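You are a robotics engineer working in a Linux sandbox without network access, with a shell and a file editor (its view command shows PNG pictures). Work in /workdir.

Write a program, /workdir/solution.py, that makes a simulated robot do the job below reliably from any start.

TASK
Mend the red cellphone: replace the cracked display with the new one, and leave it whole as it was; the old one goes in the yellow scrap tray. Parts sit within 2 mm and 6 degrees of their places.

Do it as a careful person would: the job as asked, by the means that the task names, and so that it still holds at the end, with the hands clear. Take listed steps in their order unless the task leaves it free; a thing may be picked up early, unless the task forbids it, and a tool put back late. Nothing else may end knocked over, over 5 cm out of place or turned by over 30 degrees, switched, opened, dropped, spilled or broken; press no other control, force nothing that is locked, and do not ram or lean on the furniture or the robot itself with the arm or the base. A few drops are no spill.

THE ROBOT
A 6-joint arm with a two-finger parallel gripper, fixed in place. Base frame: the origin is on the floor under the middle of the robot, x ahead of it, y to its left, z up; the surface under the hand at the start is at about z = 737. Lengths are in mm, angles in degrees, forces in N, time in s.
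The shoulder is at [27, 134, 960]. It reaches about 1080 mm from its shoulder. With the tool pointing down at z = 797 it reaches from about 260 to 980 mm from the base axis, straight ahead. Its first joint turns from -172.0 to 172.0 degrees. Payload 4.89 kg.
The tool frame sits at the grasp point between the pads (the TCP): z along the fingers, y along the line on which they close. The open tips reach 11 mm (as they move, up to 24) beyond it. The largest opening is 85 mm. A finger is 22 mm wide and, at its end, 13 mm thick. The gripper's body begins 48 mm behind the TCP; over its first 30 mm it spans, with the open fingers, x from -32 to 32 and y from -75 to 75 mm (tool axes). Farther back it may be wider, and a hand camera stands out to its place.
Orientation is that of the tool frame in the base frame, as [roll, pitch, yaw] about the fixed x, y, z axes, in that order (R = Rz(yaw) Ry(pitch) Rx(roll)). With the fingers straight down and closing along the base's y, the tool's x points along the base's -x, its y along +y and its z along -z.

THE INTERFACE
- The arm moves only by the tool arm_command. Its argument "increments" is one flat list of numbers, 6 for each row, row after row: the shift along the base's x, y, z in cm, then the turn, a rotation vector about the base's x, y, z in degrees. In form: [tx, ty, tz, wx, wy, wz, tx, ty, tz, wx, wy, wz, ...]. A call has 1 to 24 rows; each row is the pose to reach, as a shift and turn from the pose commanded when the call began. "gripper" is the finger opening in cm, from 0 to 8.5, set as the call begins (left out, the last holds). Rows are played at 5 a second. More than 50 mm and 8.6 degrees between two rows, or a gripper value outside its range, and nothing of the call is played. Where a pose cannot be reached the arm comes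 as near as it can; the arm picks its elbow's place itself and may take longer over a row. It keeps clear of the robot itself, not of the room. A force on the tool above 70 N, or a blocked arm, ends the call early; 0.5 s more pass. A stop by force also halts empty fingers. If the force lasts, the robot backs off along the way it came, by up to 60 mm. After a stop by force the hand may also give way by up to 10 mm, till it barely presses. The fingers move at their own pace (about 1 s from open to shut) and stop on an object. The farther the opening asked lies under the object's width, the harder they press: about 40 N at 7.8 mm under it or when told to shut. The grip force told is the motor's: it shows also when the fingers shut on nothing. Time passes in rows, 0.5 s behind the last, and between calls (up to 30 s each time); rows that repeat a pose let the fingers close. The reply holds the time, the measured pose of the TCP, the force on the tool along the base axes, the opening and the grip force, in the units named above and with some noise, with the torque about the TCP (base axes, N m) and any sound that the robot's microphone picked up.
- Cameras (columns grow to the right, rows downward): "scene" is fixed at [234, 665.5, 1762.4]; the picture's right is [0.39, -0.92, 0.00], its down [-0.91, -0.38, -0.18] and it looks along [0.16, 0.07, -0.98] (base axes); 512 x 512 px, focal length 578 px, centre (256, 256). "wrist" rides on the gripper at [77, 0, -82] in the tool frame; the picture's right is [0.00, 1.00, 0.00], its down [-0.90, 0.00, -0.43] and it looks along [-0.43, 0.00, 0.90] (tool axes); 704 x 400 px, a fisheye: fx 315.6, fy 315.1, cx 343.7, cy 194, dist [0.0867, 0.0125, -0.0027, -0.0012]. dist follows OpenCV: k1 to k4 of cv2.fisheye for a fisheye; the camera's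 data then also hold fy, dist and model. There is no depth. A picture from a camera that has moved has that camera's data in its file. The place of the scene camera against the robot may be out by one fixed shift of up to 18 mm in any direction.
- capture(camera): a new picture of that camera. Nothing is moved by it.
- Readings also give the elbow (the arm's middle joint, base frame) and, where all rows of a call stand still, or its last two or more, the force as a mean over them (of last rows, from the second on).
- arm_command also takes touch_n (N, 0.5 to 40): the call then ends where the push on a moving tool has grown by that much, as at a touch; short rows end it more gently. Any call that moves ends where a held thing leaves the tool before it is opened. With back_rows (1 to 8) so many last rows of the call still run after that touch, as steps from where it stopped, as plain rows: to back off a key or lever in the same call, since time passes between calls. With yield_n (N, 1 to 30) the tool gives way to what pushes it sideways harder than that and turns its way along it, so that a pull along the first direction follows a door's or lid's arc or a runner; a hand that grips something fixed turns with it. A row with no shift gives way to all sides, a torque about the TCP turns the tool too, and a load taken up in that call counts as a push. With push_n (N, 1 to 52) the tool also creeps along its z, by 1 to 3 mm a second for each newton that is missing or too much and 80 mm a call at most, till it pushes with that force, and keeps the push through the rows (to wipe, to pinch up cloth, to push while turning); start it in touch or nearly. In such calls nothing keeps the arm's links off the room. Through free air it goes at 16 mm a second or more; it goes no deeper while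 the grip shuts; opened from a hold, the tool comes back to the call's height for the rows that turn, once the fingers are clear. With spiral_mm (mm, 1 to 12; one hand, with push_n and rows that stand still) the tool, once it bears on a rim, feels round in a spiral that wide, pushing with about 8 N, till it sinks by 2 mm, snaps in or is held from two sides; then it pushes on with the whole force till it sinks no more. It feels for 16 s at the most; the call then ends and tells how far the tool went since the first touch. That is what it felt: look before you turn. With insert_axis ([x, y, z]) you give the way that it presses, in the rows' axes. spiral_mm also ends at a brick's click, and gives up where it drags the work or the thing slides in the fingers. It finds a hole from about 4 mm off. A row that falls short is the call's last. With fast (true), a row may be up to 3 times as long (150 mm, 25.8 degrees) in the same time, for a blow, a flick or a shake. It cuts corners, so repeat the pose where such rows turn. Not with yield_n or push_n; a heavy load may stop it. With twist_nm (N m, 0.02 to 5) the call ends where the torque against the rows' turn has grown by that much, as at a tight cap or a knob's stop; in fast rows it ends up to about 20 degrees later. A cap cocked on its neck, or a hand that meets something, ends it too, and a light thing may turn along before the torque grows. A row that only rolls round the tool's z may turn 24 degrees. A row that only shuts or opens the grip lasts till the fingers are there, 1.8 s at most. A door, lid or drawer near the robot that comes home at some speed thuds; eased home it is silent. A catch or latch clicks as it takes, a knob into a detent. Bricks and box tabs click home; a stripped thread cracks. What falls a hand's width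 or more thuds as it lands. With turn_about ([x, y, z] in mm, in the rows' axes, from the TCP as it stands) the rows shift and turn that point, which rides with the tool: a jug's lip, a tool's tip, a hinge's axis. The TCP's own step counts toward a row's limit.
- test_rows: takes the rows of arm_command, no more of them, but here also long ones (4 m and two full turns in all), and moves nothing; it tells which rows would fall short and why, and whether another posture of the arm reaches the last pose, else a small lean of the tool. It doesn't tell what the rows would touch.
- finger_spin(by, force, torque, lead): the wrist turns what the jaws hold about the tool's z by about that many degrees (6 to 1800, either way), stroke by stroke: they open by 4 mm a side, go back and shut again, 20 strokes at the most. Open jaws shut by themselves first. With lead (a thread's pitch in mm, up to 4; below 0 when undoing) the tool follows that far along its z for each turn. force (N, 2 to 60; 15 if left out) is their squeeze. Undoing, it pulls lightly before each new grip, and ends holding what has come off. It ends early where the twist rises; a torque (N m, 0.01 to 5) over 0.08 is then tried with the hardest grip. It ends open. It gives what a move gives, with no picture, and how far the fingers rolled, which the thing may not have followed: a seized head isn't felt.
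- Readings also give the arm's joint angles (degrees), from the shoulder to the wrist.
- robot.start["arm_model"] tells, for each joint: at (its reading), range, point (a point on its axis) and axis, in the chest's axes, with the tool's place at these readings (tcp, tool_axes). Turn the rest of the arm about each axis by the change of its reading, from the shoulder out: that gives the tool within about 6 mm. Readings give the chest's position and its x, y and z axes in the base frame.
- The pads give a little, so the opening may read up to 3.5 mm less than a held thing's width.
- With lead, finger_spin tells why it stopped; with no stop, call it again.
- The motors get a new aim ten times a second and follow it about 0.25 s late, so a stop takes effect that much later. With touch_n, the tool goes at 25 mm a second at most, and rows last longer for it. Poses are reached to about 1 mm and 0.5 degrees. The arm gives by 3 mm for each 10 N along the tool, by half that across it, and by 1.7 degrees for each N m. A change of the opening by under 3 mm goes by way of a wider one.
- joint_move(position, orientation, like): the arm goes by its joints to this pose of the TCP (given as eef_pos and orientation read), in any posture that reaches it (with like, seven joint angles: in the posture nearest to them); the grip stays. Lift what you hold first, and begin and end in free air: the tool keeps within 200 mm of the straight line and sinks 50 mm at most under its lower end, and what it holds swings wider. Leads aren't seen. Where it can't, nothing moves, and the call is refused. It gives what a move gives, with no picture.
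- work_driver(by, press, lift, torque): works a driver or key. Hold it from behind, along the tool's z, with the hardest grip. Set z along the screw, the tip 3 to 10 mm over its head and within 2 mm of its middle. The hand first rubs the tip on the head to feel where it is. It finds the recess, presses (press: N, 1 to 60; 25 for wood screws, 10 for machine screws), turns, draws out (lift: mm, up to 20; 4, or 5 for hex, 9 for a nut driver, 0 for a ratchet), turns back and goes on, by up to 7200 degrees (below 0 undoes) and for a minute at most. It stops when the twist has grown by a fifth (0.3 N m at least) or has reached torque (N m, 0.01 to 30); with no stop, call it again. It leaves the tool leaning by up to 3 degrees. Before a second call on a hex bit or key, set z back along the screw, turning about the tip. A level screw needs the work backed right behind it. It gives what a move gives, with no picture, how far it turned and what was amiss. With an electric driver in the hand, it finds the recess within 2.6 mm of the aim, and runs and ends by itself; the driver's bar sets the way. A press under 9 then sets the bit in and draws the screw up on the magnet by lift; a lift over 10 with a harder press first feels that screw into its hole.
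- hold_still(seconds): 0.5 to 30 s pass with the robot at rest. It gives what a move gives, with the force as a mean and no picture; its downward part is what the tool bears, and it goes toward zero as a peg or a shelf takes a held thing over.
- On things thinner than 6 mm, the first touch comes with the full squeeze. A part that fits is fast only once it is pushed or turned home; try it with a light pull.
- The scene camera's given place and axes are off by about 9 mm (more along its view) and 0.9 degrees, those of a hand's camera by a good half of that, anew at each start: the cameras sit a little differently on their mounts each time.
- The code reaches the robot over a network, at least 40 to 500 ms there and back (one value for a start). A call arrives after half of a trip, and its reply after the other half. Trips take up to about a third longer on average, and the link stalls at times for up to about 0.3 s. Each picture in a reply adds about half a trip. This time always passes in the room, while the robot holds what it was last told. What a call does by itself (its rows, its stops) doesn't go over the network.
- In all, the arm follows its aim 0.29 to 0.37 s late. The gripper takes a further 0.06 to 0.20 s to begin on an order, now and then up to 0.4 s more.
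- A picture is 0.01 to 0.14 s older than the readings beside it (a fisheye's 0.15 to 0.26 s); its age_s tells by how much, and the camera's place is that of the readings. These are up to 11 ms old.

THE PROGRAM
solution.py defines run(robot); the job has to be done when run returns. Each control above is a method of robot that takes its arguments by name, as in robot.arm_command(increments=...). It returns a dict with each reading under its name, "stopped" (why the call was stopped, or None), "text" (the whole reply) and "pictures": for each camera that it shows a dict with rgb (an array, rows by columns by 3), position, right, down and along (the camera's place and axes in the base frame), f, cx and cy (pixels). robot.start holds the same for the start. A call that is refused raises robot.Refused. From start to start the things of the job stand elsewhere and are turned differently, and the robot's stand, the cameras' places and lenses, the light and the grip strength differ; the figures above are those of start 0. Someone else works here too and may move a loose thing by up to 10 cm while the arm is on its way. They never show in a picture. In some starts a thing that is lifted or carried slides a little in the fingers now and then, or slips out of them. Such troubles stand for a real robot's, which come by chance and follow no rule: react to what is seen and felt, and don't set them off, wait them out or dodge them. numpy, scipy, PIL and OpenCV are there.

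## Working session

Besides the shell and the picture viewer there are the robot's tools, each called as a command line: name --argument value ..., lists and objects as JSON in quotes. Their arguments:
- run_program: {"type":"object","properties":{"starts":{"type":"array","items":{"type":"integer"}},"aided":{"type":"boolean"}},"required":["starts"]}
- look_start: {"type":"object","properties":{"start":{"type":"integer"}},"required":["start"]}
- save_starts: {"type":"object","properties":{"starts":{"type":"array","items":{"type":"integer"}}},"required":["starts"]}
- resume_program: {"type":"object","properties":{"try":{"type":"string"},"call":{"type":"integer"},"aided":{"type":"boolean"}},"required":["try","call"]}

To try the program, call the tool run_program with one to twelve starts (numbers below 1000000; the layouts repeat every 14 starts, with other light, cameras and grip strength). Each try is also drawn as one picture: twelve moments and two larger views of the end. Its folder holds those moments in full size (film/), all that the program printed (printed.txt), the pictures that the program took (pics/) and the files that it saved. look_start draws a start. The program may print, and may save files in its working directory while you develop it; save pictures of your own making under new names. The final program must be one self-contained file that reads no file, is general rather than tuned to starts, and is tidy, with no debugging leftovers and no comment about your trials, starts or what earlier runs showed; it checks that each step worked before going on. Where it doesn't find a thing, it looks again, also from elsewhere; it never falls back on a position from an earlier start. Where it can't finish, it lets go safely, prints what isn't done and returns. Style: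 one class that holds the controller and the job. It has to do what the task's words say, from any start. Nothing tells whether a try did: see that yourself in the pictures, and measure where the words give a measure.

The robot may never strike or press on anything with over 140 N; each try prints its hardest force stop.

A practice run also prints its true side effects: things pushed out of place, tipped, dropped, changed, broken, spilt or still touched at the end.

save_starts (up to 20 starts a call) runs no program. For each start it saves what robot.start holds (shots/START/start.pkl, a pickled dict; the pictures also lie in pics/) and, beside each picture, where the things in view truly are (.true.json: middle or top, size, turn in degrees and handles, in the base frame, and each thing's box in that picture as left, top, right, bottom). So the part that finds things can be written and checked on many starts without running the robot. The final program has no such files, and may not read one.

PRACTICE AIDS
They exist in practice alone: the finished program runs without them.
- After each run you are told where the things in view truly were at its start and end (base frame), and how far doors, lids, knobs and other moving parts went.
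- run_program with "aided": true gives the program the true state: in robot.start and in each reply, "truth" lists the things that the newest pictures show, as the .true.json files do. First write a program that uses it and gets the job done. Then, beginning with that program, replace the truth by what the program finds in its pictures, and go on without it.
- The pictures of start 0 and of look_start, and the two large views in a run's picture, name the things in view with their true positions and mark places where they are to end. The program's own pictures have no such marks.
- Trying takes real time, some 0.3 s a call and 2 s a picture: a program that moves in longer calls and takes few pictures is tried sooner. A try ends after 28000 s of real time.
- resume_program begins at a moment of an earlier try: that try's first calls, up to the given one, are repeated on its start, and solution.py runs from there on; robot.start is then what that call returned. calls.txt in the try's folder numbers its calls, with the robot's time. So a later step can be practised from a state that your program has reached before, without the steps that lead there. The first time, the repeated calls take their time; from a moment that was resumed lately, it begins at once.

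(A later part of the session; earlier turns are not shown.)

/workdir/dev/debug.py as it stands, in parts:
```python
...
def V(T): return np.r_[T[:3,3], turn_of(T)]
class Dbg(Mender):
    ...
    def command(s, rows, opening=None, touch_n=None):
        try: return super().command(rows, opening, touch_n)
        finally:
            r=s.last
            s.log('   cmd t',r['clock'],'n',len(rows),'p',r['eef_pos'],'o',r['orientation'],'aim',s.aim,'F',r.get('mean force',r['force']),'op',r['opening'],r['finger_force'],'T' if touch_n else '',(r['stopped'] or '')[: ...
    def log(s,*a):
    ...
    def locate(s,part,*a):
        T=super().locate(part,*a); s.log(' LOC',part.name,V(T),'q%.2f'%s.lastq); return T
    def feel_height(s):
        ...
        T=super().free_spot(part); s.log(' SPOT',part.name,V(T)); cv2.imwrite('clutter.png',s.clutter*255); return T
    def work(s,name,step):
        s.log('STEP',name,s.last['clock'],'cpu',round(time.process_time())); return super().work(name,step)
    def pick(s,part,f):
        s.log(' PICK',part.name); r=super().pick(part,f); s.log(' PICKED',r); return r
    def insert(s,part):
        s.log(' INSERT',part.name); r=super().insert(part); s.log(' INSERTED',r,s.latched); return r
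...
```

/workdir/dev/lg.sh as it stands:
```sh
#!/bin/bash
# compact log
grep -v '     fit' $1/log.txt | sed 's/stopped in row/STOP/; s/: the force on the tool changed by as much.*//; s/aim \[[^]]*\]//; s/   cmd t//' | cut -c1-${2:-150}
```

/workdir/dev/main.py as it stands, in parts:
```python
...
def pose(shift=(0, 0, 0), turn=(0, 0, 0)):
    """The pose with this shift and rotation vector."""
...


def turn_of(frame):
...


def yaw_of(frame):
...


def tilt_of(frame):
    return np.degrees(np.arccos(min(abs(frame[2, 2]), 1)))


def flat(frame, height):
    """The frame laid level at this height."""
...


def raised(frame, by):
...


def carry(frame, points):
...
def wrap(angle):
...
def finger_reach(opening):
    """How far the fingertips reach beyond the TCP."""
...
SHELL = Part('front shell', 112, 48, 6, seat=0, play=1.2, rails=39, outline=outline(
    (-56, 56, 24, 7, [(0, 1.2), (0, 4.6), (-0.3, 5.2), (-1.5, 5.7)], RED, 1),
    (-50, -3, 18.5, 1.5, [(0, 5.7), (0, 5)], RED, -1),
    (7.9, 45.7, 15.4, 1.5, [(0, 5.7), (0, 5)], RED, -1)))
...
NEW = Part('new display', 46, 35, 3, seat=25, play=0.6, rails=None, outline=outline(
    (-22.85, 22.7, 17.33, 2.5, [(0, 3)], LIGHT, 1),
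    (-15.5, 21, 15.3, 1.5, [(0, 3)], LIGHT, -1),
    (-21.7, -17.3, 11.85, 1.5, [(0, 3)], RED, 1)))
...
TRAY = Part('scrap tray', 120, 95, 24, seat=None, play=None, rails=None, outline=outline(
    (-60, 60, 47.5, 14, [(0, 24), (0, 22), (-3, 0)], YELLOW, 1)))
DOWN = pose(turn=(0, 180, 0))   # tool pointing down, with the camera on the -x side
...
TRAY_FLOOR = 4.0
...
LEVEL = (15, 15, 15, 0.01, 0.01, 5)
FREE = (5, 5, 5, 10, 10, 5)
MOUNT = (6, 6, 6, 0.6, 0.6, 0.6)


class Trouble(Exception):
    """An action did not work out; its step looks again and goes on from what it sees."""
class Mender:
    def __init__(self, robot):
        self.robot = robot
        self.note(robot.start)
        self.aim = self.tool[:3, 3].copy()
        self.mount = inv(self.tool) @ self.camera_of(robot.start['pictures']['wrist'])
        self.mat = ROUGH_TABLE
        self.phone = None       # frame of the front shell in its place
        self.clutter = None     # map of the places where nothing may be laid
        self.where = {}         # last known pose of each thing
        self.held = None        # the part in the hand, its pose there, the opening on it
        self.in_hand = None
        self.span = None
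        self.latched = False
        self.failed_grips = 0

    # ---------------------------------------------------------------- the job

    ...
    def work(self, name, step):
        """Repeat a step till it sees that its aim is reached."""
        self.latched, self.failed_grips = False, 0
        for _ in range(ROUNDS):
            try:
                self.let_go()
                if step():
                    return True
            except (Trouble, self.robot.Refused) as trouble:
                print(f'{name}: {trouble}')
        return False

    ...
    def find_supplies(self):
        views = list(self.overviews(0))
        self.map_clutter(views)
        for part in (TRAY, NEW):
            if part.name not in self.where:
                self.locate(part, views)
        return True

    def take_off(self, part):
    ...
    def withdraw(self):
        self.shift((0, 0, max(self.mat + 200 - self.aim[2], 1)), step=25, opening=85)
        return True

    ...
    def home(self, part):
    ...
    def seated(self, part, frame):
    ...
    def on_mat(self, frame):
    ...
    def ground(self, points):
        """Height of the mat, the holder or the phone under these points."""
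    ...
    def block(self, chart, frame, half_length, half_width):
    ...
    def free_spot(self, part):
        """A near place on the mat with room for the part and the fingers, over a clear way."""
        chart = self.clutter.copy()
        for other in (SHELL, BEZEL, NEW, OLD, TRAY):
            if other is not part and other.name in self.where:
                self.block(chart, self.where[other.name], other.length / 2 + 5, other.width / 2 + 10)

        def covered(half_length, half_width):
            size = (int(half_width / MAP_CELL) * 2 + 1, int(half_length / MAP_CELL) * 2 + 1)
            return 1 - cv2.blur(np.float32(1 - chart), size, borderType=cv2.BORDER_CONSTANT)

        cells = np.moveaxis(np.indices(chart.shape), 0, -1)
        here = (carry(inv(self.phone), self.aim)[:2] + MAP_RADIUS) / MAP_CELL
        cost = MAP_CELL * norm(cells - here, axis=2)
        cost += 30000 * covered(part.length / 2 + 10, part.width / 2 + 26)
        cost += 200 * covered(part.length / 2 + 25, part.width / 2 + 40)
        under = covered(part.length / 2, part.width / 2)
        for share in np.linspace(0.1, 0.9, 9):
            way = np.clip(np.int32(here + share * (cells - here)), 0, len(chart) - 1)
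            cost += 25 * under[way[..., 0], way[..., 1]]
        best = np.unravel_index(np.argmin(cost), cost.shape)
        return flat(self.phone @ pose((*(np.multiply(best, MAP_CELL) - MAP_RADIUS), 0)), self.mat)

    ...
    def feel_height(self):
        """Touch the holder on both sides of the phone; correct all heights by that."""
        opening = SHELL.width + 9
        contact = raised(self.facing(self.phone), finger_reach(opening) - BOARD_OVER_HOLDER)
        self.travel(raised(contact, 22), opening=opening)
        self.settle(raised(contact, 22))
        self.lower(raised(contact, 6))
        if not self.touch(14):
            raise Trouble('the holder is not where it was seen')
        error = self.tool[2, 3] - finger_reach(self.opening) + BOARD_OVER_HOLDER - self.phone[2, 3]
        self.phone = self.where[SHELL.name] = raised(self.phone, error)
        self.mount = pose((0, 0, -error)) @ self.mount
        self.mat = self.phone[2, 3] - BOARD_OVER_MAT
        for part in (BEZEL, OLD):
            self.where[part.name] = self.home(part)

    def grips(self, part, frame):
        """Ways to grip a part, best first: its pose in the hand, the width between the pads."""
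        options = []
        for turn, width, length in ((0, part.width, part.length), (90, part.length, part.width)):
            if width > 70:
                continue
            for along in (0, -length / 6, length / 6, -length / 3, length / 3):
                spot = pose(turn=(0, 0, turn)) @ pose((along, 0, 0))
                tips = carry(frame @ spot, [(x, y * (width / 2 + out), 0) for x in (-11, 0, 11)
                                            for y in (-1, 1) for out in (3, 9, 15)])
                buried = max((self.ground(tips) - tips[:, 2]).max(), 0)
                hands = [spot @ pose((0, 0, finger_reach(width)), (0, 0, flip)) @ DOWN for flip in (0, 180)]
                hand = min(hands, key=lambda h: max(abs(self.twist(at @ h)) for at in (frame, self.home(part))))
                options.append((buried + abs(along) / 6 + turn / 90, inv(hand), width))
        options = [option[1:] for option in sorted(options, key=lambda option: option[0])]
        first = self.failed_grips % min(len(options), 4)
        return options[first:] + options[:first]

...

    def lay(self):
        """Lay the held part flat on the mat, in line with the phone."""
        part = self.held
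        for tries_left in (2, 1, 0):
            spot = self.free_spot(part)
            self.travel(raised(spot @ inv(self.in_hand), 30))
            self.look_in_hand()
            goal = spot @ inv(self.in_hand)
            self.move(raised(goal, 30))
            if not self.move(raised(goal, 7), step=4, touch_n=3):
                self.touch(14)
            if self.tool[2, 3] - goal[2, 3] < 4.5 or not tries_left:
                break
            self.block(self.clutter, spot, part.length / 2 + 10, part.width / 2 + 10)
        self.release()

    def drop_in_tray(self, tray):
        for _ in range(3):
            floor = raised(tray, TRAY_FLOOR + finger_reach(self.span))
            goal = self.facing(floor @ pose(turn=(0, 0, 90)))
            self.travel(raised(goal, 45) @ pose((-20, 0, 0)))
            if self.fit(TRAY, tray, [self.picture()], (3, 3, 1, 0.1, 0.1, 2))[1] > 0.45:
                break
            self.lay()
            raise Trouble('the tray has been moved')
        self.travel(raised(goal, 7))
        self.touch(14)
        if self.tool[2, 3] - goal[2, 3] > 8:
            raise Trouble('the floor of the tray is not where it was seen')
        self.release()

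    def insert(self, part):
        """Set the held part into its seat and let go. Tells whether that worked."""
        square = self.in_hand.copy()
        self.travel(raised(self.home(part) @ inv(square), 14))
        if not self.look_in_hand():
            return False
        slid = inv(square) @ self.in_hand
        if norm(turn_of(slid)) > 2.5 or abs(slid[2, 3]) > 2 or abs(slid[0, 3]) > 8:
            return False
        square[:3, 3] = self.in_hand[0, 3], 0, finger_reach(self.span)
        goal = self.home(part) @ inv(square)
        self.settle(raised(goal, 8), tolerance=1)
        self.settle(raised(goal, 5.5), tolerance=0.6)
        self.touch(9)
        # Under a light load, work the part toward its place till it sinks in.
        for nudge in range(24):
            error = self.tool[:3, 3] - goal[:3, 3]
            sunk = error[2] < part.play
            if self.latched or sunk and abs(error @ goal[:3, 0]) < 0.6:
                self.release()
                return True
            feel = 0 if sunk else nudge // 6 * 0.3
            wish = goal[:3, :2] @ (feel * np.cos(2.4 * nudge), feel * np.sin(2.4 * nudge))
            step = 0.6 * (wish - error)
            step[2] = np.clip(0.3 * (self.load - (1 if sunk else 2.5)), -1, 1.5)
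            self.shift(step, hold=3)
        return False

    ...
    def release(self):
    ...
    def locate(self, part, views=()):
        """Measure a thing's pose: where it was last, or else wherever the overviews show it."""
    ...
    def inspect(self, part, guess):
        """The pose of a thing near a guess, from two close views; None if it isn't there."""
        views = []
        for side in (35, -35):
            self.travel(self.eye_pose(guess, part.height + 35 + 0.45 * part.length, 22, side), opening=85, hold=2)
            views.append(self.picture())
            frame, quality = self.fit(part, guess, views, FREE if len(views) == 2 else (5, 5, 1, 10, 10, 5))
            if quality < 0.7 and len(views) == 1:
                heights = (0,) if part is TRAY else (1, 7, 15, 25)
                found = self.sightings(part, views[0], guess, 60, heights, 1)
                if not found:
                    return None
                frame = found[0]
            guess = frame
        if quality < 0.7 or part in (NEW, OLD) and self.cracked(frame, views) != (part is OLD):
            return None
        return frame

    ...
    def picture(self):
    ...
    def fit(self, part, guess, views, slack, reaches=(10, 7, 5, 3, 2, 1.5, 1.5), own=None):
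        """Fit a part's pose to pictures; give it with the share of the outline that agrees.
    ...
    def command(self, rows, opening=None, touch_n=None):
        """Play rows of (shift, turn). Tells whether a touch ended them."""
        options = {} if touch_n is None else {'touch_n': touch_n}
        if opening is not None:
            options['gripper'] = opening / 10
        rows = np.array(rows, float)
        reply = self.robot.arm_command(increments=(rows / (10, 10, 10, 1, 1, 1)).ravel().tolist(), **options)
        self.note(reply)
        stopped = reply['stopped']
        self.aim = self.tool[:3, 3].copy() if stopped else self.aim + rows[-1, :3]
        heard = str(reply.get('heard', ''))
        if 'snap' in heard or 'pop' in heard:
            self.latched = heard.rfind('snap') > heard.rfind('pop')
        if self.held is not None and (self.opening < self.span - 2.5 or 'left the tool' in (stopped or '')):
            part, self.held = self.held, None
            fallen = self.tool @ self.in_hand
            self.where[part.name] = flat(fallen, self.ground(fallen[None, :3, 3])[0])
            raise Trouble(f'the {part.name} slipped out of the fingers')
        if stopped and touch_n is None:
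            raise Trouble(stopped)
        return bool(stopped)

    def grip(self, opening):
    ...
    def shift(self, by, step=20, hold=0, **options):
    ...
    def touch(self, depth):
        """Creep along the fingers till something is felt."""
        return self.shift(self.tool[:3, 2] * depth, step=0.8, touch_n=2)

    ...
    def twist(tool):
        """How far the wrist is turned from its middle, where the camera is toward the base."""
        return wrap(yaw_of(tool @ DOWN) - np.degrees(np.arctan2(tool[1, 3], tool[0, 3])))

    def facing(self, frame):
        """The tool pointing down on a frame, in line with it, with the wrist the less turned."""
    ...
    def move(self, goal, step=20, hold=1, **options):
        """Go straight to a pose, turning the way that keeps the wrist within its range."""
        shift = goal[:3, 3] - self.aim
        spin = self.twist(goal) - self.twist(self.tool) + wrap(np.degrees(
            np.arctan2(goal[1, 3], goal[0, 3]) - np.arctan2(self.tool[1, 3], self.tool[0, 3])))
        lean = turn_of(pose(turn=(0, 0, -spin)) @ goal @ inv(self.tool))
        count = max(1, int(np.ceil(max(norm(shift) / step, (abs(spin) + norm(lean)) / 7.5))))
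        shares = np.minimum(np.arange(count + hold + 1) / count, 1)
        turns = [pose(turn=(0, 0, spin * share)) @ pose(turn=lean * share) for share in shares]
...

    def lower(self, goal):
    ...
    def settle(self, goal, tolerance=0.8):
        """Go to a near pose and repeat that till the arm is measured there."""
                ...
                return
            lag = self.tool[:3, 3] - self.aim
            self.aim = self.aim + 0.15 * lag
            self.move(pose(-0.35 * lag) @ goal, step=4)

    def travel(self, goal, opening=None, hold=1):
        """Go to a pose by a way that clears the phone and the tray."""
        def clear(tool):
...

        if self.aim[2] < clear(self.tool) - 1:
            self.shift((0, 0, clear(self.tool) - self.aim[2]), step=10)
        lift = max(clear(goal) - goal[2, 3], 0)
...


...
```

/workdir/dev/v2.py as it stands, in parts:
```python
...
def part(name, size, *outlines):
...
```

View /tmp/show.png

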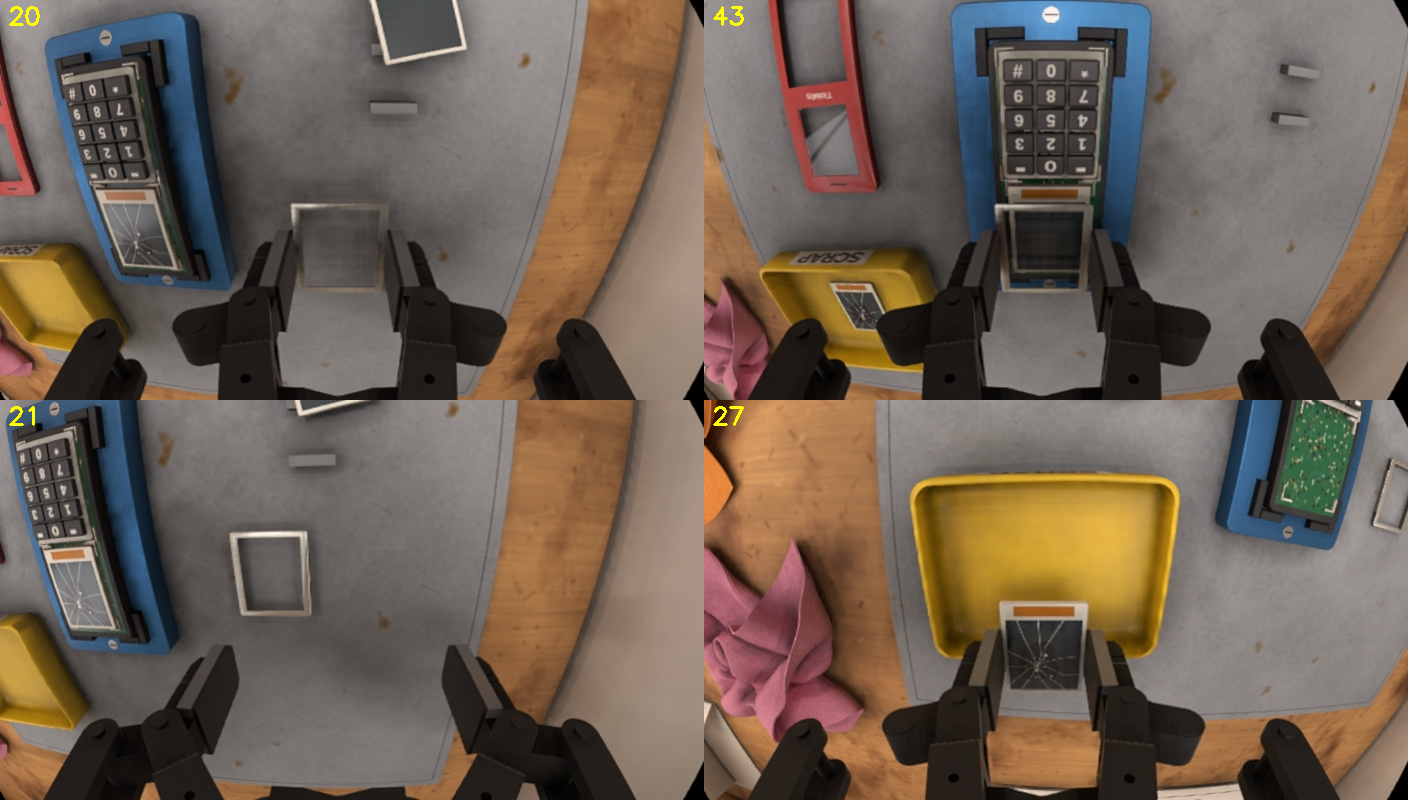

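```bash
cd /workdir; cp dev/main.py dev/main_v1.py; python - <<'EOF'
import re
s=open('dev/main.py').read()
def rep(a,b,n=1):
    global s
    assert s.count(a)==n,(a,s.count(a))
    s=s.replace(a,b)
rep("self.aim = self.tool[:3, 3].copy()\n        self.mount","self.aim = self.tool    # commanded pose; self.tool is the measured one\n        self.mount")
rep("        self.failed_grips = 0\n\n","        self.failed_grips = []\n\n")
rep("self.latched, self.failed_grips = False, 0","self.latched, self.failed_grips = False, []")
rep("""                self.locate(part, views)
        return True""","""                self.locate(part, views)
        self.block(self.clutter, self.where[NEW.name], 50, 40)   # its props are too small for the map
        return True""")
rep("max(self.mat + 200 - self.aim[2], 1)","max(self.mat + 200 - self.aim[2, 3], 1)")
rep("carry(inv(self.phone), self.aim)[:2]","(inv(self.phone) @ self.aim)[:2, 3]")
rep("""        self.lower(raised(contact, 6))
        if not self.touch(14):""","""        if not self.touch(38):""")
a=s.index("    def grips(self"); b=s.index("    def lay(self)")
s=s[:a]+'''    def choose_grip(self, part, frame):
        """The best grip: the part's pose in the hand, and its width between the pads."""
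        ways = [(0, part.width, 0)]
        if not self.seated(part, frame):
            ways = [(turn, width, length * sixths / 6) for sixths in (0, -1, 1, -2, 2) for turn, width, length
                    in ((0, part.width, part.length), (90, part.length, part.width)) if width < 70]
        options = []
        for turn, width, along in ways:
            spot = pose(turn=(0, 0, turn)) @ pose((along, 0, 0))
            tips = carry(frame @ spot, [(x, y * (width / 2 + out), 0) for x in (-11, 0, 11)
                                        for y in (-1, 1) for out in (3, 9, 15)])
            buried = max((self.ground(tips) - tips[:, 2]).max(), 0)
            failures = sum(width == tried and norm(place - tips.mean(0)) < 3.5 for tried, place in self.failed_grips)
            hands = [spot @ pose((0, 0, finger_reach(width)), (0, 0, flip)) @ DOWN for flip in (0, 180)]
            hand = min(hands, key=lambda h: max(abs(self.twist(at @ h)) for at in (frame, self.home(part))))
            options.append((buried + abs(along) / 6 + turn / 90 + 2.5 * failures, inv(hand), width))
        return min(options, key=lambda option: option[0])[1:]

    def pick(self, part, frame):
        """Grip and lift a part. Tells whether it is held across, with the tips level with its foot."""
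        in_phone = self.seated(part, frame)
        resting = in_phone or self.on_mat(frame)
        if in_phone:
            frame = self.home(part)
        elif tilt_of(frame) < 2:
            frame = flat(frame, frame[2, 3])
        in_hand, width = self.choose_grip(part, frame)
        level = frame @ inv(in_hand)
        self.failed_grips.append((width, carry(level, (0, 0, finger_reach(width)))))
        # The shell is flush with the phone's body, so the tips have to stop above the seam.
        over_seam = part is SHELL and self.ground(frame[None, :3, 3])[0] > frame[2, 3] - 2.5 > self.mat + 15
        opening = width + (4.6 if in_phone and not over_seam else 7.5)
        hover = level @ pose((0, 0, -part.height - 4))
        self.travel(hover, opening=opening)
        self.settle(hover)
        if over_seam:
            self.lower(level @ pose((0, 0, -0.9)))
            self.settle(level @ pose((0, 0, -0.9)), tolerance=0.55)
        else:
            self.touch(part.height + (8 if resting else 5.5))
        short = finger_reach(width) - finger_reach(opening) - (inv(level) @ self.tool)[2, 3]
        if short > 0.75 * part.height:
            raise Trouble(f'the fingers did not get down beside the {part.name}')
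        self.grip(width - 5.5)
        if abs(self.opening - width) > 2:
            self.grip(opening)
            raise Trouble(f'the fingers missed the {part.name}')
        in_hand[::2, 3] = (inv(self.tool) @ frame)[::2, 3]
        self.held, self.in_hand, self.span, self.latched = part, in_hand, self.opening, False
        if self.shift((0, 0, 14), step=3, touch_n=25):
            self.release()
            raise Trouble(f'the {part.name} does not come up')
        self.failed_grips = []
        return width == part.width and abs(short) < 1.8

    def look_in_hand(self):
        """Measure how the held part sits between the pads, where it can slide and pitch."""
        across = abs(self.in_hand[1, 1]) > 0.7
        slack = (3, 0.3, 3, 0.3, 6, 0.3) if across else (0.3, 3, 3, 6, 0.3, 0.3)
        view = self.picture()
        fits = [self.fit(self.held, self.tool @ pose((x, 0, 0)) @ self.in_hand, [view], slack) for x in (0, -4, 4)]
        frame, quality = max(fits, key=lambda fit: fit[1])
        if quality > 0.5:
            self.in_hand = inv(self.tool) @ frame
        return quality > 0.5

'''+s[b:]
a=s.index("    def drop_in_tray(self"); b=s.index("        self.travel(raised(goal, 7))\n        self.touch(14)")
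s=s[:a]+'''    def drop_in_tray(self, tray):
        goal = self.facing(raised(tray, TRAY_FLOOR + finger_reach(self.span)) @ pose(turn=(0, 0, 90)))
        self.travel(raised(goal, 45) @ pose((-20, 0, 0)))
        if self.fit(TRAY, tray, [self.picture()], (3, 3, 1, 0.1, 0.1, 2))[1] < 0.45:
            raise Trouble('the tray is not where it was seen')
'''+s[b:]
rep("""        square[:3, 3] = self.in_hand[0, 3], 0, finger_reach(self.span)
""","""        # One view leaves the depth open; that is known from the grip.
        eye = self.mount[:3, 3]
        sight = self.in_hand[:3, 3] - eye
        square[:3, 3] = eye[0] + sight[0] * (square[2, 3] - eye[2]) / sight[2], 0, square[2, 3]
""")
rep("""            error = self.tool[:3, 3] - goal[:3, 3]
""","""            error = (self.tool @ square - self.home(part))[:3, 3]
""")
rep("""            return None
        return frame

    def eye_pose""","""            return None
        if self.on_mat(frame):
            return self.fit(part, flat(frame, self.mat), views, ON_MAT, (3, 2, 1.5))[0]
        return frame

    def eye_pose""")
rep("FREE = (5, 5, 5, 10, 10, 5)\n","FREE = (5, 5, 5, 10, 10, 5)\nON_MAT = (5, 5, 0.01, 0.01, 0.01, 5)\n")
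rep("""        self.aim = self.tool[:3, 3].copy() if stopped else self.aim + rows[-1, :3]
""","""        aim = pose(turn=rows[-1, 3:]) @ self.aim
        aim[:3, 3] = self.aim[:3, 3] + rows[-1, :3]
        if norm(turn_of(aim @ inv(self.tool))) > 0.9:
            aim[:3, :3] = self.tool[:3, :3]
        self.aim = self.tool if stopped else aim
""")
rep("self.shift(self.tool[:3, 2] * depth, step=0.8, touch_n=2)","self.shift(self.tool[:3, 2] * depth, step=max(0.8, depth / 23), touch_n=2)")
rep("""        shift = goal[:3, 3] - self.aim
        spin = self.twist(goal) - self.twist(self.tool) + wrap(np.degrees(
            np.arctan2(goal[1, 3], goal[0, 3]) - np.arctan2(self.tool[1, 3], self.tool[0, 3])))
        lean = turn_of(pose(turn=(0, 0, -spin)) @ goal @ inv(self.tool))
""","""        shift = (goal - self.aim)[:3, 3]
        spin = self.twist(goal) - self.twist(self.aim) + wrap(bearing_of(goal) - bearing_of(self.aim))
        lean = turn_of(pose(turn=(0, 0, -spin)) @ goal @ inv(self.aim))
""")
rep("wrap(yaw_of(tool @ DOWN) - np.degrees(np.arctan2(tool[1, 3], tool[0, 3])))","wrap(yaw_of(tool @ DOWN) - bearing_of(tool))")
rep("def tilt_of(frame):","def bearing_of(frame):\n    return np.degrees(np.arctan2(frame[1, 3], frame[0, 3]))\n\n\ndef tilt_of(frame):")
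rep("""            lag = self.tool[:3, 3] - self.aim
            self.aim = self.aim + 0.15 * lag
""","""            lag = (self.tool - self.aim)[:3, 3]
            self.aim = pose(0.15 * lag) @ self.aim
""")
rep("""        if self.aim[2] < clear(self.tool) - 1:
            self.shift((0, 0, clear(self.tool) - self.aim[2]), step=10)""","""        if self.aim[2, 3] < clear(self.tool) - 1:
            self.shift((0, 0, clear(self.tool) - self.aim[2, 3]), step=10)""")
open('dev/main.py','w').write(s)
d=open('dev/debug.py').read()
d=d.replace("'aim',s.aim,","'aim',s.aim[:3,3],")
d=d.replace("""    def work(s,name,step):
        s.log('STEP',name,s.last['clock'],'cpu',round(time.process_time())); return super().work(name,step)""","""    def work(s,name,step):
        def logged():
            try: return step()
            except Exception as e: s.log(' TROUBLE',e); raise
        s.log('STEP',name,s.last['clock'],'cpu',round(time.process_time())); return super().work(name,logged)""")
d=d.replace("s.log(' LOC',part.name,V(T),'q%.2f'%s.lastq)","s.log(' LOC',part.name,V(T),'q%.2f'%s.lastq,s.last['clock'])")
open('dev/debug.py','w').write(d)
EOF
grep -n "self.aim" dev/main.py; cat dev/main.py dev/debug.py > solution.py; python -c "import solution"
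```

```text
134:        self.aim = self.tool    # commanded pose; self.tool is the measured one
228:        self.shift((0, 0, max(self.mat + 200 - self.aim[2, 3], 1)), step=25, opening=85)
286:        here = ((inv(self.phone) @ self.aim)[:2, 3] + MAP_RADIUS) / MAP_CELL
727:        aim = pose(turn=rows[-1, 3:]) @ self.aim
728:        aim[:3, 3] = self.aim[:3, 3] + rows[-1, :3]
731:        self.aim = self.tool if stopped else aim
767:        shift = (goal - self.aim)[:3, 3]
768:        spin = self.twist(goal) - self.twist(self.aim) + wrap(bearing_of(goal) - bearing_of(self.aim))
769:        lean = turn_of(pose(turn=(0, 0, -spin)) @ goal @ inv(self.aim))
789:            lag = (self.tool - self.aim)[:3, 3]
790:            self.aim = pose(0.15 * lag) @ self.aim
798:        if self.aim[2, 3] < clear(self.tool) - 1:
799:            self.shift((0, 0, clear(self.tool) - self.aim[2, 3]), step=10)
```

run_program --starts '[16,17,18,20,23,25]' --aided true

```text
start 16: the program ran to its end; ended at 418 s after 263 calls; force stops 0; side effects: none; picture: runs/017_start16/film.png
truly, at the start (base frame, mm): keypad middle [323.0, 700.0, 762.0], turned -90.0 degrees; new display middle [325.0, 808.0, 744.0], turned -53.0 degrees; cellphone body middle [350.0, 700.0, 756.0], turned -90.0 degrees; display bezel middle [375.0, 700.0, 761.0], turned -90.0 degrees; red front shell middle [350.0, 700.0, 762.0], turned -90.0 degrees; cracked display middle [375.0, 700.0, 761.0], turned -90.0 degrees; scrap top [403.0, 580.0, 741.0], turned -106.0 degrees; pink cloth middle [534.0, 363.0, 752.0]; orange cloth middle [349.0, 309.0, 749.0]; yellow scrap tray middle [403.0, 580.0, 749.0], turned -106.0 degrees; yellow neck ring middle [552.0, 193.0, 740.0], turned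 -90.0 degrees; mist pump middle [555.0, 115.0, 749.0], turned 174.0 degrees
truly, at the end (base frame, mm): keypad middle [323.0, 700.0, 762.0], turned -90.0 degrees; new display middle [375.0, 700.0, 761.0], turned -90.0 degrees; cellphone body middle [350.0, 700.0, 756.0], turned -90.0 degrees; display bezel middle [375.0, 700.0, 761.0], turned 90.0 degrees; red front shell middle [350.0, 700.0, 762.0], turned -89.0 degrees; cracked display middle [403.0, 579.0, 742.0], turned -106.0 degrees; scrap top [403.0, 580.0, 741.0], turned -106.0 degrees; yellow scrap tray middle [403.0, 580.0, 749.0], turned -106.0 degrees; pink cloth middle [534.0, 363.0, 752.0]; orange cloth middle [349.0, 309.0, 749.0]; leaflet middle [765.0, 719.0, 868.0], turned -88.0 degrees; yellow neck ring middle [552.0, 193.0, 740.0], turned -90.0 degrees
take the bezel off: something is in the way
fit the bezel: the fingers missed the bezel
The phone is mended and the cracked display is in the tray.

start 17: the program ran to its end; ended at 370 s after 259 calls; force stops 0; side effects: none; picture: runs/017_start17/film.png
truly, at the start (base frame, mm): keypad middle [323.0, 700.0, 762.0], turned -90.0 degrees; new display middle [325.0, 829.0, 745.0], turned -90.0 degrees; cellphone body middle [350.0, 700.0, 756.0], turned -90.0 degrees; display bezel middle [375.0, 700.0, 761.0], turned -90.0 degrees; red front shell middle [350.0, 700.0, 762.0], turned -90.0 degrees; cracked display middle [375.0, 700.0, 761.0], turned -90.0 degrees; scrap top [346.0, 565.0, 741.0], turned -96.0 degrees; pink cloth middle [534.0, 363.0, 752.0]; yellow neck ring middle [552.0, 193.0, 740.0], turned -90.0 degrees; mist pump middle [555.0, 115.0, 749.0], turned 174.0 degrees; orange cloth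 middle [349.0, 309.0, 749.0]; purple bottle middle [552.0, 25.0, 787.0], turned -90.0 degrees; leaflet middle [724.0, 25.0, 868.0], turned -90.0 degrees; yellow scrap tray middle [346.0, 565.0, 749.0], turned -96.0 degrees
truly, at the end (base frame, mm): keypad middle [324.0, 700.0, 762.0], turned -90.0 degrees; new display middle [375.0, 700.0, 761.0], turned -90.0 degrees; cellphone body middle [350.0, 700.0, 756.0], turned -90.0 degrees; display bezel middle [375.0, 700.0, 761.0], turned -90.0 degrees; red front shell middle [350.0, 700.0, 762.0], turned -90.0 degrees; cracked display middle [343.0, 535.0, 742.0], turned -101.0 degrees; scrap top [346.0, 565.0, 741.0], turned -96.0 degrees; yellow scrap tray middle [346.0, 565.0, 749.0], turned -96.0 degrees; orange cloth middle [349.0, 309.0, 749.0]; pink cloth middle [534.0, 363.0, 752.0]; yellow neck ring middle [552.0, 193.0, 740.0], turned -90.0 degrees; leaflet middle [731.0, 678.0, 868.0], turned -79.0 degrees; mist pump middle [555.0, 115.0, 749.0], turned 174.0 degrees
take the bezel off: something is in the way
take the bezel off: the fingers did not get down beside the bezel
The phone is mended and the cracked display is in the tray.

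start 18: the program ran to its end; ended at 401 s after 273 calls; force stops 0; side effects: none; picture: runs/017_start18/film.png
truly, at the start (base frame, mm): keypad middle [323.0, 700.0, 762.0], turned -90.0 degrees; cellphone body middle [350.0, 700.0, 756.0], turned -90.0 degrees; display bezel middle [375.0, 700.0, 761.0], turned -90.0 degrees; red front shell middle [350.0, 700.0, 762.0], turned -90.0 degrees; cracked display middle [375.0, 700.0, 761.0], turned -90.0 degrees; scrap top [492.0, 608.0, 741.0], turned -88.0 degrees; yellow neck ring middle [552.0, 193.0, 740.0], turned -90.0 degrees; mist pump middle [555.0, 115.0, 749.0], turned 174.0 degrees; pink cloth middle [534.0, 363.0, 752.0]; purple bottle middle [552.0, 25.0, 787.0], turned -90.0 degrees; leaflet middle [724.0, 25.0, 868.0], turned -90.0 degrees; orange cloth middle [349.0, 309.0, 749.0]
truly, at the end (base frame, mm): keypad middle [324.0, 700.0, 762.0], turned -90.0 degrees; new display middle [375.0, 700.0, 761.0], turned -90.0 degrees; cellphone body middle [350.0, 700.0, 756.0], turned -90.0 degrees; display bezel middle [375.0, 700.0, 761.0], turned -90.0 degrees; red front shell middle [350.0, 700.0, 762.0], turned -90.0 degrees; cracked display middle [492.0, 608.0, 742.0], turned -88.0 degrees; scrap top [492.0, 608.0, 741.0], turned -88.0 degrees; yellow scrap tray middle [492.0, 608.0, 749.0], turned -88.0 degrees; leaflet middle [703.0, 688.0, 868.0], turned -94.0 degrees; pink cloth middle [534.0, 363.0, 752.0]; orange cloth middle [349.0, 309.0, 749.0]; yellow neck ring middle [552.0, 193.0, 740.0], turned -90.0 degrees
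The phone is mended and the cracked display is in the tray.

start 20: the program ran to its end; ended at 366 s after 242 calls; force stops 0; side effects: none; picture: runs/017_start20/film.png
truly, at the start (base frame, mm): keypad middle [323.0, 700.0, 762.0], turned -90.0 degrees; new display middle [281.0, 838.0, 743.0], turned -60.0 degrees; cellphone body middle [350.0, 700.0, 756.0], turned -90.0 degrees; display bezel middle [375.0, 700.0, 761.0], turned -90.0 degrees; red front shell middle [350.0, 700.0, 762.0], turned -90.0 degrees; cracked display middle [375.0, 700.0, 761.0], turned -90.0 degrees; scrap top [495.0, 609.0, 741.0], turned -86.0 degrees; orange cloth middle [349.0, 309.0, 749.0]; pink cloth middle [534.0, 363.0, 752.0]; yellow neck ring middle [552.0, 193.0, 740.0], turned -90.0 degrees; mist pump middle [555.0, 115.0, 749.0], turned 174.0 degrees; purple bottle middle [552.0, 25.0, 787.0], turned -90.0 degrees; yellow scrap tray middle [495.0, 609.0, 749.0], turned -86.0 degrees
truly, at the end (base frame, mm): keypad middle [324.0, 700.0, 762.0], turned -90.0 degrees; new display middle [375.0, 700.0, 761.0], turned -90.0 degrees; cellphone body middle [350.0, 700.0, 756.0], turned -90.0 degrees; display bezel middle [375.0, 700.0, 761.0], turned -90.0 degrees; red front shell middle [350.0, 700.0, 762.0], turned -90.0 degrees; cracked display middle [495.0, 609.0, 742.0], turned -86.0 degrees; scrap top [495.0, 609.0, 741.0], turned -86.0 degrees; yellow scrap tray middle [495.0, 609.0, 749.0], turned -86.0 degrees; leaflet middle [713.0, 712.0, 868.0], turned -90.0 degrees; pink cloth middle [534.0, 363.0, 752.0]; orange cloth middle [349.0, 309.0, 749.0]; yellow neck ring middle [552.0, 193.0, 740.0], turned -90.0 degrees
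The phone is mended and the cracked display is in the tray.

start 23: the program ran to its end; ended at 373 s after 242 calls; force stops 0; side effects: none; picture: runs/017_start23/film.png
truly, at the start (base frame, mm): keypad middle [323.0, 700.0, 762.0], turned -90.0 degrees; new display middle [313.0, 831.0, 746.0], turned -89.0 degrees; cellphone body middle [350.0, 700.0, 756.0], turned -90.0 degrees; display bezel middle [375.0, 700.0, 761.0], turned -90.0 degrees; red front shell middle [350.0, 700.0, 762.0], turned -90.0 degrees; cracked display middle [375.0, 700.0, 761.0], turned -90.0 degrees; scrap top [338.0, 587.0, 741.0], turned -78.0 degrees; pink cloth middle [534.0, 363.0, 752.0]; orange cloth middle [349.0, 309.0, 749.0]; yellow neck ring middle [552.0, 193.0, 740.0], turned -90.0 degrees; mist pump middle [555.0, 115.0, 749.0], turned 174.0 degrees; yellow scrap tray middle [338.0, 587.0, 749.0], turned -78.0 degrees; purple bottle middle [552.0, 25.0, 787.0], turned -90.0 degrees
truly, at the end (base frame, mm): keypad middle [323.0, 700.0, 762.0], turned -90.0 degrees; new display middle [375.0, 700.0, 761.0], turned -90.0 degrees; cellphone body middle [350.0, 700.0, 756.0], turned -90.0 degrees; display bezel middle [375.0, 700.0, 761.0], turned -90.0 degrees; red front shell middle [350.0, 700.0, 762.0], turned -90.0 degrees; cracked display middle [339.0, 588.0, 742.0], turned -78.0 degrees; scrap top [338.0, 587.0, 741.0], turned -78.0 degrees; yellow scrap tray middle [338.0, 587.0, 749.0], turned -78.0 degrees; orange cloth middle [349.0, 309.0, 749.0]; pink cloth middle [534.0, 363.0, 752.0]; leaflet middle [765.0, 710.0, 868.0], turned -90.0 degrees
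take the bezel off: something is in the way
The phone is mended and the cracked display is in the tray.

start 25: the program ran to its end; ended at 395 s after 227 calls; force stops 0; side effects: none; picture: runs/017_start25/film.png
truly, at the start (base frame, mm): keypad middle [323.0, 700.0, 762.0], turned -90.0 degrees; new display middle [312.0, 811.0, 745.0], turned -117.0 degrees; cellphone body middle [350.0, 700.0, 756.0], turned -90.0 degrees; red front shell middle [350.0, 700.0, 762.0], turned -90.0 degrees; cracked display middle [375.0, 700.0, 761.0], turned -90.0 degrees; scrap top [492.0, 622.0, 741.0], turned -89.0 degrees
truly, at the end (base frame, mm): keypad middle [323.0, 700.0, 762.0], turned -90.0 degrees; new display middle [375.0, 700.0, 761.0], turned -90.0 degrees; cellphone body middle [350.0, 700.0, 756.0], turned -90.0 degrees; display bezel middle [375.0, 700.0, 761.0], turned -90.0 degrees; red front shell middle [350.0, 700.0, 762.0], turned -90.0 degrees; cracked display middle [493.0, 622.0, 742.0], turned -88.0 degrees; scrap top [492.0, 622.0, 741.0], turned -89.0 degrees; yellow scrap tray middle [492.0, 622.0, 749.0], turned -89.0 degrees; leaflet middle [744.0, 631.0, 868.0], turned -98.0 degrees; pink cloth middle [534.0, 363.0, 752.0]; orange cloth middle [349.0, 309.0, 749.0]; yellow neck ring middle [552.0, 193.0, 740.0], turned -90.0 degrees
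The phone is mended and the cracked display is in the tray.
```

```bash
cd /workdir; cat > dev/sm.sh <<'EOF'
#!/bin/bash
for r in "$@"; do echo "== $r"; grep -E 'STEP|LOC|PICKED|INHAND|INSERTED|PRESSED|SPOT|TROUBLE|PHONE' $r/log.txt | sed 's/  */ /g; s/cracked display/old/; s/new display/new/; s/front shell/shell/; s/scrap tray/tray/' | cut -c1-110; done
EOF
chmod +x dev/sm.sh; dev/sm.sh runs/017_start16
```

```text
== runs/017_start16
STEP find the phone 0.0 cpu 0
 PHONE [350. 700.03 758.96 0. 0. -0.08] vision z 753.76
STEP find the new, the tray and room to work 30.0 cpu 3
 LOC tray [402.64 579.52 736.96 -0. 0. 74.35] q0.88 42.5
 LOC new [324.44 808.11 741.83 17.83 5.42 37.07] q1.00 49.8
STEP take the shell off 49.8 cpu 6
 LOC shell [349.78 699.77 758.98 -0.11 0.06 -0.21] q1.00 54.3
 PICKED False
 SPOT shell [456.15 809.88 736.96 0. 0. -0.08]
 INHAND shell True [-0.41 0.05 0.01 -0.06 -0.15 -0.05] [ 0.13 0.05 22.34]
 LOC shell [455.7 809.46 736.96 0. 0. -0.08] q1.00 85.0
STEP take the bezel off 85.0 cpu 7
 LOC bezel [375. 699.84 758.42 0.21 -0.15 -0.23] q0.95 89.1
 TROUBLE something is in the way
 LOC bezel [374.9 700.2 758.82 0.27 -0.87 -0.31] q0.98 97.0
 PICKED True
 SPOT bezel [494. 699.83 736.96 0. 0. -0.08]
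 INHAND bezel True [ 0.88 0.11 -1.32 -0.01 -0.15 -0.04] [-0.39 0.11 24.07]
 LOC bezel [493.64 699.54 736.96 0. 0. -0.16] q1.00 128.6
STEP put the old in the tray 128.6 cpu 7
 LOC tray [403.04 579.59 736.96 -0. -0. 74.33] q0.61 134.3
 LOC old [374.69 699.98 758.07 -0.37 -0.5 -0.19] q1.00 139.9
 PICKED True
 LOC tray [402.54 579.72 736.96 0. 0. 74.34] q0.62 169.7
 LOC old [403.78 579.3 739.59 -0.57 -0.83 -15.66] q1.00 175.7
STEP fit the new 175.7 cpu 8
 LOC new [324.08 808.14 742.41 17.94 6.08 36.99] q1.00 181.0
 PICKED False
 SPOT new [262.24 876.15 736.96 0. 0. -0.08]
 INHAND new True [-0.08 -1.46 -0.4 3.3 0.03 -0.01] [ 2.16 0.08 21.35]
 LOC new [261.17 877.35 736.96 -0. -0. -0.07] q1.00 220.2
 PICKED True
 INHAND new True [ 0.21 0.06 -0.38 0.01 -0.39 -0.04] [ 0.16 0.06 23.62]
 INSERTED True False
 LOC new [375.46 700.08 758.12 0.27 -0.94 -0.09] q1.00 278.8
STEP fit the bezel 278.8 cpu 9
 LOC bezel [493.63 699.53 736.96 0. 0. -0.18] q0.98 283.1
 TROUBLE the fingers missed the bezel
 LOC bezel [500.06 631.95 736.96 0. -0. 179.94] q0.75 301.5
 PICKED True
 INHAND bezel True [-0.29 -0.05 -0.41 0.02 0.21 0.05] [ 0.29 0.05 23.25]
 INSERTED True True
 LOC bezel [375.01 699.88 758.49 0.54 -0.24 -0.38] q0.92 347.1
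STEP fit the shell 347.1 cpu 10
 LOC shell [455.76 809.47 736.96 -0. 0. -0.03] q1.00 351.5
 PICKED True
 INHAND shell True [-0.11 0.08 0.08 -0.04 -0.03 -0.04] [ 0.51 0.08 21.37]
 INSERTED True True
 LOC shell [349.88 699.81 758.89 0.05 -0.17 0.35] q1.00 403.9
STEP see that the old is still in the tray 403.9 cpu 11
 LOC tray [402.49 579.74 736.96 0. 0. 74.33] q0.62 409.5
 LOC old [403.6 579.14 740.1 -0.72 -0.41 -15.57] q1.00 415.6
STEP move the hand clear 415.6 cpu 11
```

```bash
cd /workdir; for s in 16 17 23; do echo == $s; dev/lg.sh runs/017_start$s 125 | grep -v PIC\  | grep -B7 -A1 TROUBLE; done
```

```text
== 16
STEP take the bezel off 85.0 cpu 7
 87.2 n 5 p [385.7, 719.5, 802.0] o [179.8, -0.2, 180.0]  F [-0.29, -0.3, -0.22] op 85.3 0.0   
 89.1 n 4 p [385.4, 648.4, 801.2] o [179.8, -0.2, 179.9]  F [-0.17, -0.75, 0.0] op 85.3 0.0   
 LOC bezel [375.   699.84 758.42   0.21  -0.15  -0.23] q0.95 89.1
 PICK bezel
 90.8 n 3 p [366.3, 684.3, 783.4] o [179.3, 0.4, -179.9]  F [5.3, -2.2, 8.9] op 43.0 1.3   
 92.1 n 3 p [365.9, 685.3, 783.7] o [178.9, 0.5, 179.9]  F [0.8, -1.2, 2.8] op 43.2 0.1 T STOP 3
 TROUBLE something is in the way
 93.4 n 2 p [365.7, 685.1, 795.2] o [179.1, 0.5, 179.9]  F [0.1, 0.1, 0.1] op 43.2 0.0   
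--
 LOC bezel [493.63 699.53 736.96   0.     0.    -0.18] q0.98 283.1
 PICK bezel
 284.8 n 3 p [493.4, 698.7, 795.3] o [179.8, -0.2, 179.6]  F [0.2, 0.5, 0.4] op 46.3 0.1   
 287.4 n 8 p [493.6, 699.7, 768.0] o [179.8, -0.2, 179.6]  F [0.4, 0.6, -0.3] op 46.3 0.1 T  
 291.2 n 15 p [493.1, 699.9, 758.7] o [179.8, -0.2, 179.6]  F [0.4, 0.8, -0.2] op 46.3 0.0 T STOP 15
 293.0 n 3 p [493.6, 698.7, 760.2] o [179.9, -0.2, 179.6]  F [-0.74, -0.9, 2.42] op 33.7 0.6   
 294.8 n 3 p [493.9, 700.0, 758.6] o [179.9, -0.2, 179.6]  F [-0.5, -0.24, 1.01] op 46.5 0.0   
 TROUBLE the fingers missed the bezel
 296.5 n 4 p [493.5, 699.7, 795.5] o [179.9, -0.2, 179.6]  F [-0.2, -0.7, 1.1] op 46.5 0.0   
== 17
STEP take the bezel off 83.0 cpu 8
 84.9 n 5 p [389.3, 716.5, 804.6] o [179.8, 0.4, -179.9]  F [-0.24, -0.16, -0.08] op 85.3 0.1   
 86.6 n 4 p [387.0, 647.5, 804.6] o [179.8, 0.4, -179.9]  F [0.1, -0.41, -0.1] op 85.3 0.0   
 LOC bezel [375.14 700.17 758.13   0.61  -0.35   0.23] q0.85 86.6
 PICK bezel
 88.1 n 3 p [364.9, 683.1, 783.5] o [179.6, 0.6, 179.9]  F [2.6, -0.2, 4.9] op 43.3 0.1   pop
 89.3 n 3 p [364.5, 683.8, 783.7] o [179.2, 0.6, 179.9]  F [0.2, -1.0, 1.6] op 42.7 0.1 T STOP 3
 TROUBLE something is in the way
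 90.4 n 2 p [364.6, 684.6, 794.6] o [179.3, 0.6, 179.9]  F [-0.1, 0.6, -0.7] op 42.7 0.0   
--
 93.5 n 4 p [397.4, 664.3, 818.3] o [-179.9, 0.0, 179.9]  F [0.4, -0.82, -0.16] op 85.6 0.1   
 LOC bezel [373.39 700.43 759.03  -0.66   0.48  -0.02] q0.93 93.5
 PICK bezel
 97.2 n 14 p [373.8, 700.8, 793.7] o [-179.9, 0.0, -90.0]  F [1.3, 0.5, -0.7] op 52.9 0.0   
 98.5 n 3 p [373.9, 700.1, 787.2] o [-179.9, 0.0, -90.0]  F [0.1, 0.7, -0.2] op 52.9 0.1 T  
 99.7 n 2 p [372.9, 701.1, 788.4] o [-179.9, 0.0, -90.0]  F [-0.2, -0.8, 1.1] op 52.9 0.1   
 101.8 n 12 p [374.1, 700.7, 785.7] o [-179.9, 0.0, -90.0]  F [0.1, -0.2, 0.8] op 52.9 0.6 T STOP 8
 TROUBLE the fingers did not get down beside the bezel
 102.8 n 1 p [373.0, 701.0, 793.9] o [-179.9, 0.0, -90.0]  F [-0.5, 0.2, 0.8] op 52.9 0.1   
== 23
STEP take the bezel off 84.2 cpu 6
 86.3 n 5 p [388.8, 722.2, 807.6] o [179.8, 0.1, -179.9]  F [-0.44, -0.41, 0.1] op 85.2 0.1   
 88.1 n 4 p [388.7, 652.7, 807.2] o [179.8, 0.1, -179.9]  F [0.18, -0.59, -0.15] op 85.2 0.1   
 LOC bezel [375.42 700.05 758.24   0.71  -0.76  -0.03] q0.95 88.1
 PICK bezel
 89.8 n 3 p [367.0, 686.9, 784.5] o [179.7, 0.2, 180.0]  F [0.8, -2.2, 3.1] op 42.8 0.0   
 91.3 n 3 p [367.1, 687.7, 784.4] o [179.2, 0.3, 180.0]  F [-0.9, -1.5, 1.6] op 42.8 0.1 T STOP 3
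 TROUBLE something is in the way
 92.5 n 2 p [367.4, 687.6, 795.3] o [179.4, 0.2, -180.0]  F [0.0, 0.7, -0.2] op 42.8 0.2   
```

```bash
cd /workdir; grep -v -E 'PIC |     fit' runs/017_start16/log.txt | sed -n '/PICKED False/,/TROUBLE/p' | sed 's/   cmd t//' | cut -c1-170 | head -24; grep -n -B1 -A1 " 87\.\| 85\.0\| 83\." runs/017_start16/calls.txt | cut -c1-300 | head -20
```

```text
 PICKED False
 SPOT front shell [456.15 809.88 736.96   0.     0.    -0.08]
 68.1 n 10 p [455.3, 808.9, 792.9] o [179.8, -0.2, 179.9] aim [455.87 809.88 794.96] F [-0.7, -1.0, 0.3] op 48.0 22.2   
 69.5 n 3 p [454.8, 809.7, 788.4] o [179.8, -0.2, 180.0] aim [455.87 809.88 789.3 ] F [-0.6, 0.9, 0.1] op 48.0 22.4 T  
  INHAND front shell True [-0.41  0.05  0.01 -0.06 -0.15 -0.05] [ 0.13  0.05 22.34]
 71.2 n 2 p [454.8, 809.7, 788.4] o [179.8, -0.2, 180.0] aim [456.34 809.81 789.29] F [0.8, -0.3, -0.6] op 48.0 22.0   
 73.4 n 7 p [456.2, 810.4, 766.5] o [179.8, -0.2, 180.0] aim [456.34 809.81 766.29] F [-0.1, 0.8, -0.3] op 48.0 22.5 T  
 76.5 n 18 p [455.8, 809.5, 759.1] o [179.8, -0.2, 179.9] aim [455.8 809.5 759.1] F [0.3, 0.0, 0.5] op 48.0 22.3 T stopped in row 12: the force on the tool changed by as 
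 78.3 n 3 p [455.9, 809.5, 759.1] o [179.8, -0.2, 180.0] aim [455.8 809.5 759.1] F [0.23, -0.07, 0.08] op 53.3 0.0   
 79.9 n 4 p [455.9, 809.3, 773.4] o [179.8, -0.2, 180.0] aim [455.8 809.5 773.1] F [-0.7, 0.2, 0.9] op 53.3 0.1   
 81.4 n 3 p [455.8, 809.5, 795.8] o [179.8, -0.2, 180.0] aim [455.8  809.5  795.24] F [0.8, 0.2, 1.4] op 53.3 0.0   
 82.9 n 4 p [465.9, 827.4, 812.0] o [179.8, -0.2, 180.0] aim [477.69 844.57 828.17] F [0.0, 0.2, 0.5] op 85.3 0.1   
 85.0 n 4 p [466.2, 758.0, 813.5] o [179.8, -0.2, 180.0] aim [477.91 774.21 827.7 ] F [-0.14, -0.56, -0.68] op 85.3 0.1   
 LOC front shell [455.7  809.46 736.96   0.     0.    -0.08] q1.00 85.0
STEP take the bezel off 85.0 cpu 7
 87.2 n 5 p [385.7, 719.5, 802.0] o [179.8, -0.2, 180.0] aim [397.05 734.96 818.66] F [-0.29, -0.3, -0.22] op 85.3 0.0   
 89.1 n 4 p [385.4, 648.4, 801.2] o [179.8, -0.2, 179.9] aim [396.51 665.02 818.91] F [-0.17, -0.75, 0.0] op 85.3 0.0   
 LOC bezel [375.   699.84 758.42   0.21  -0.15  -0.23] q0.95 89.1
 PICK bezel
 90.8 n 3 p [366.3, 684.3, 783.4] o [179.3, 0.4, -179.9] aim [375.   699.99 794.96] F [5.3, -2.2, 8.9] op 43.0 1.3   
 92.1 n 3 p [365.9, 685.3, 783.7] o [178.9, 0.5, 179.9] aim [365.9 685.3 783.7] F [0.8, -1.2, 2.8] op 43.2 0.1 T stopped in row 3: the force on the tool changed by as muc
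 TROUBLE something is in the way
 PICKED False
 SPOT new display [262.24 876.15 736.96   0.     0.    -0.08]
51-51 82.9 s arm_command
52:52 83.1 s capture
53:53 85.0 s arm_command
54-54 85.2 s capture
55:55 87.2 s arm_command
56:56 87.3 s capture
57-57 89.1 s arm_command
```

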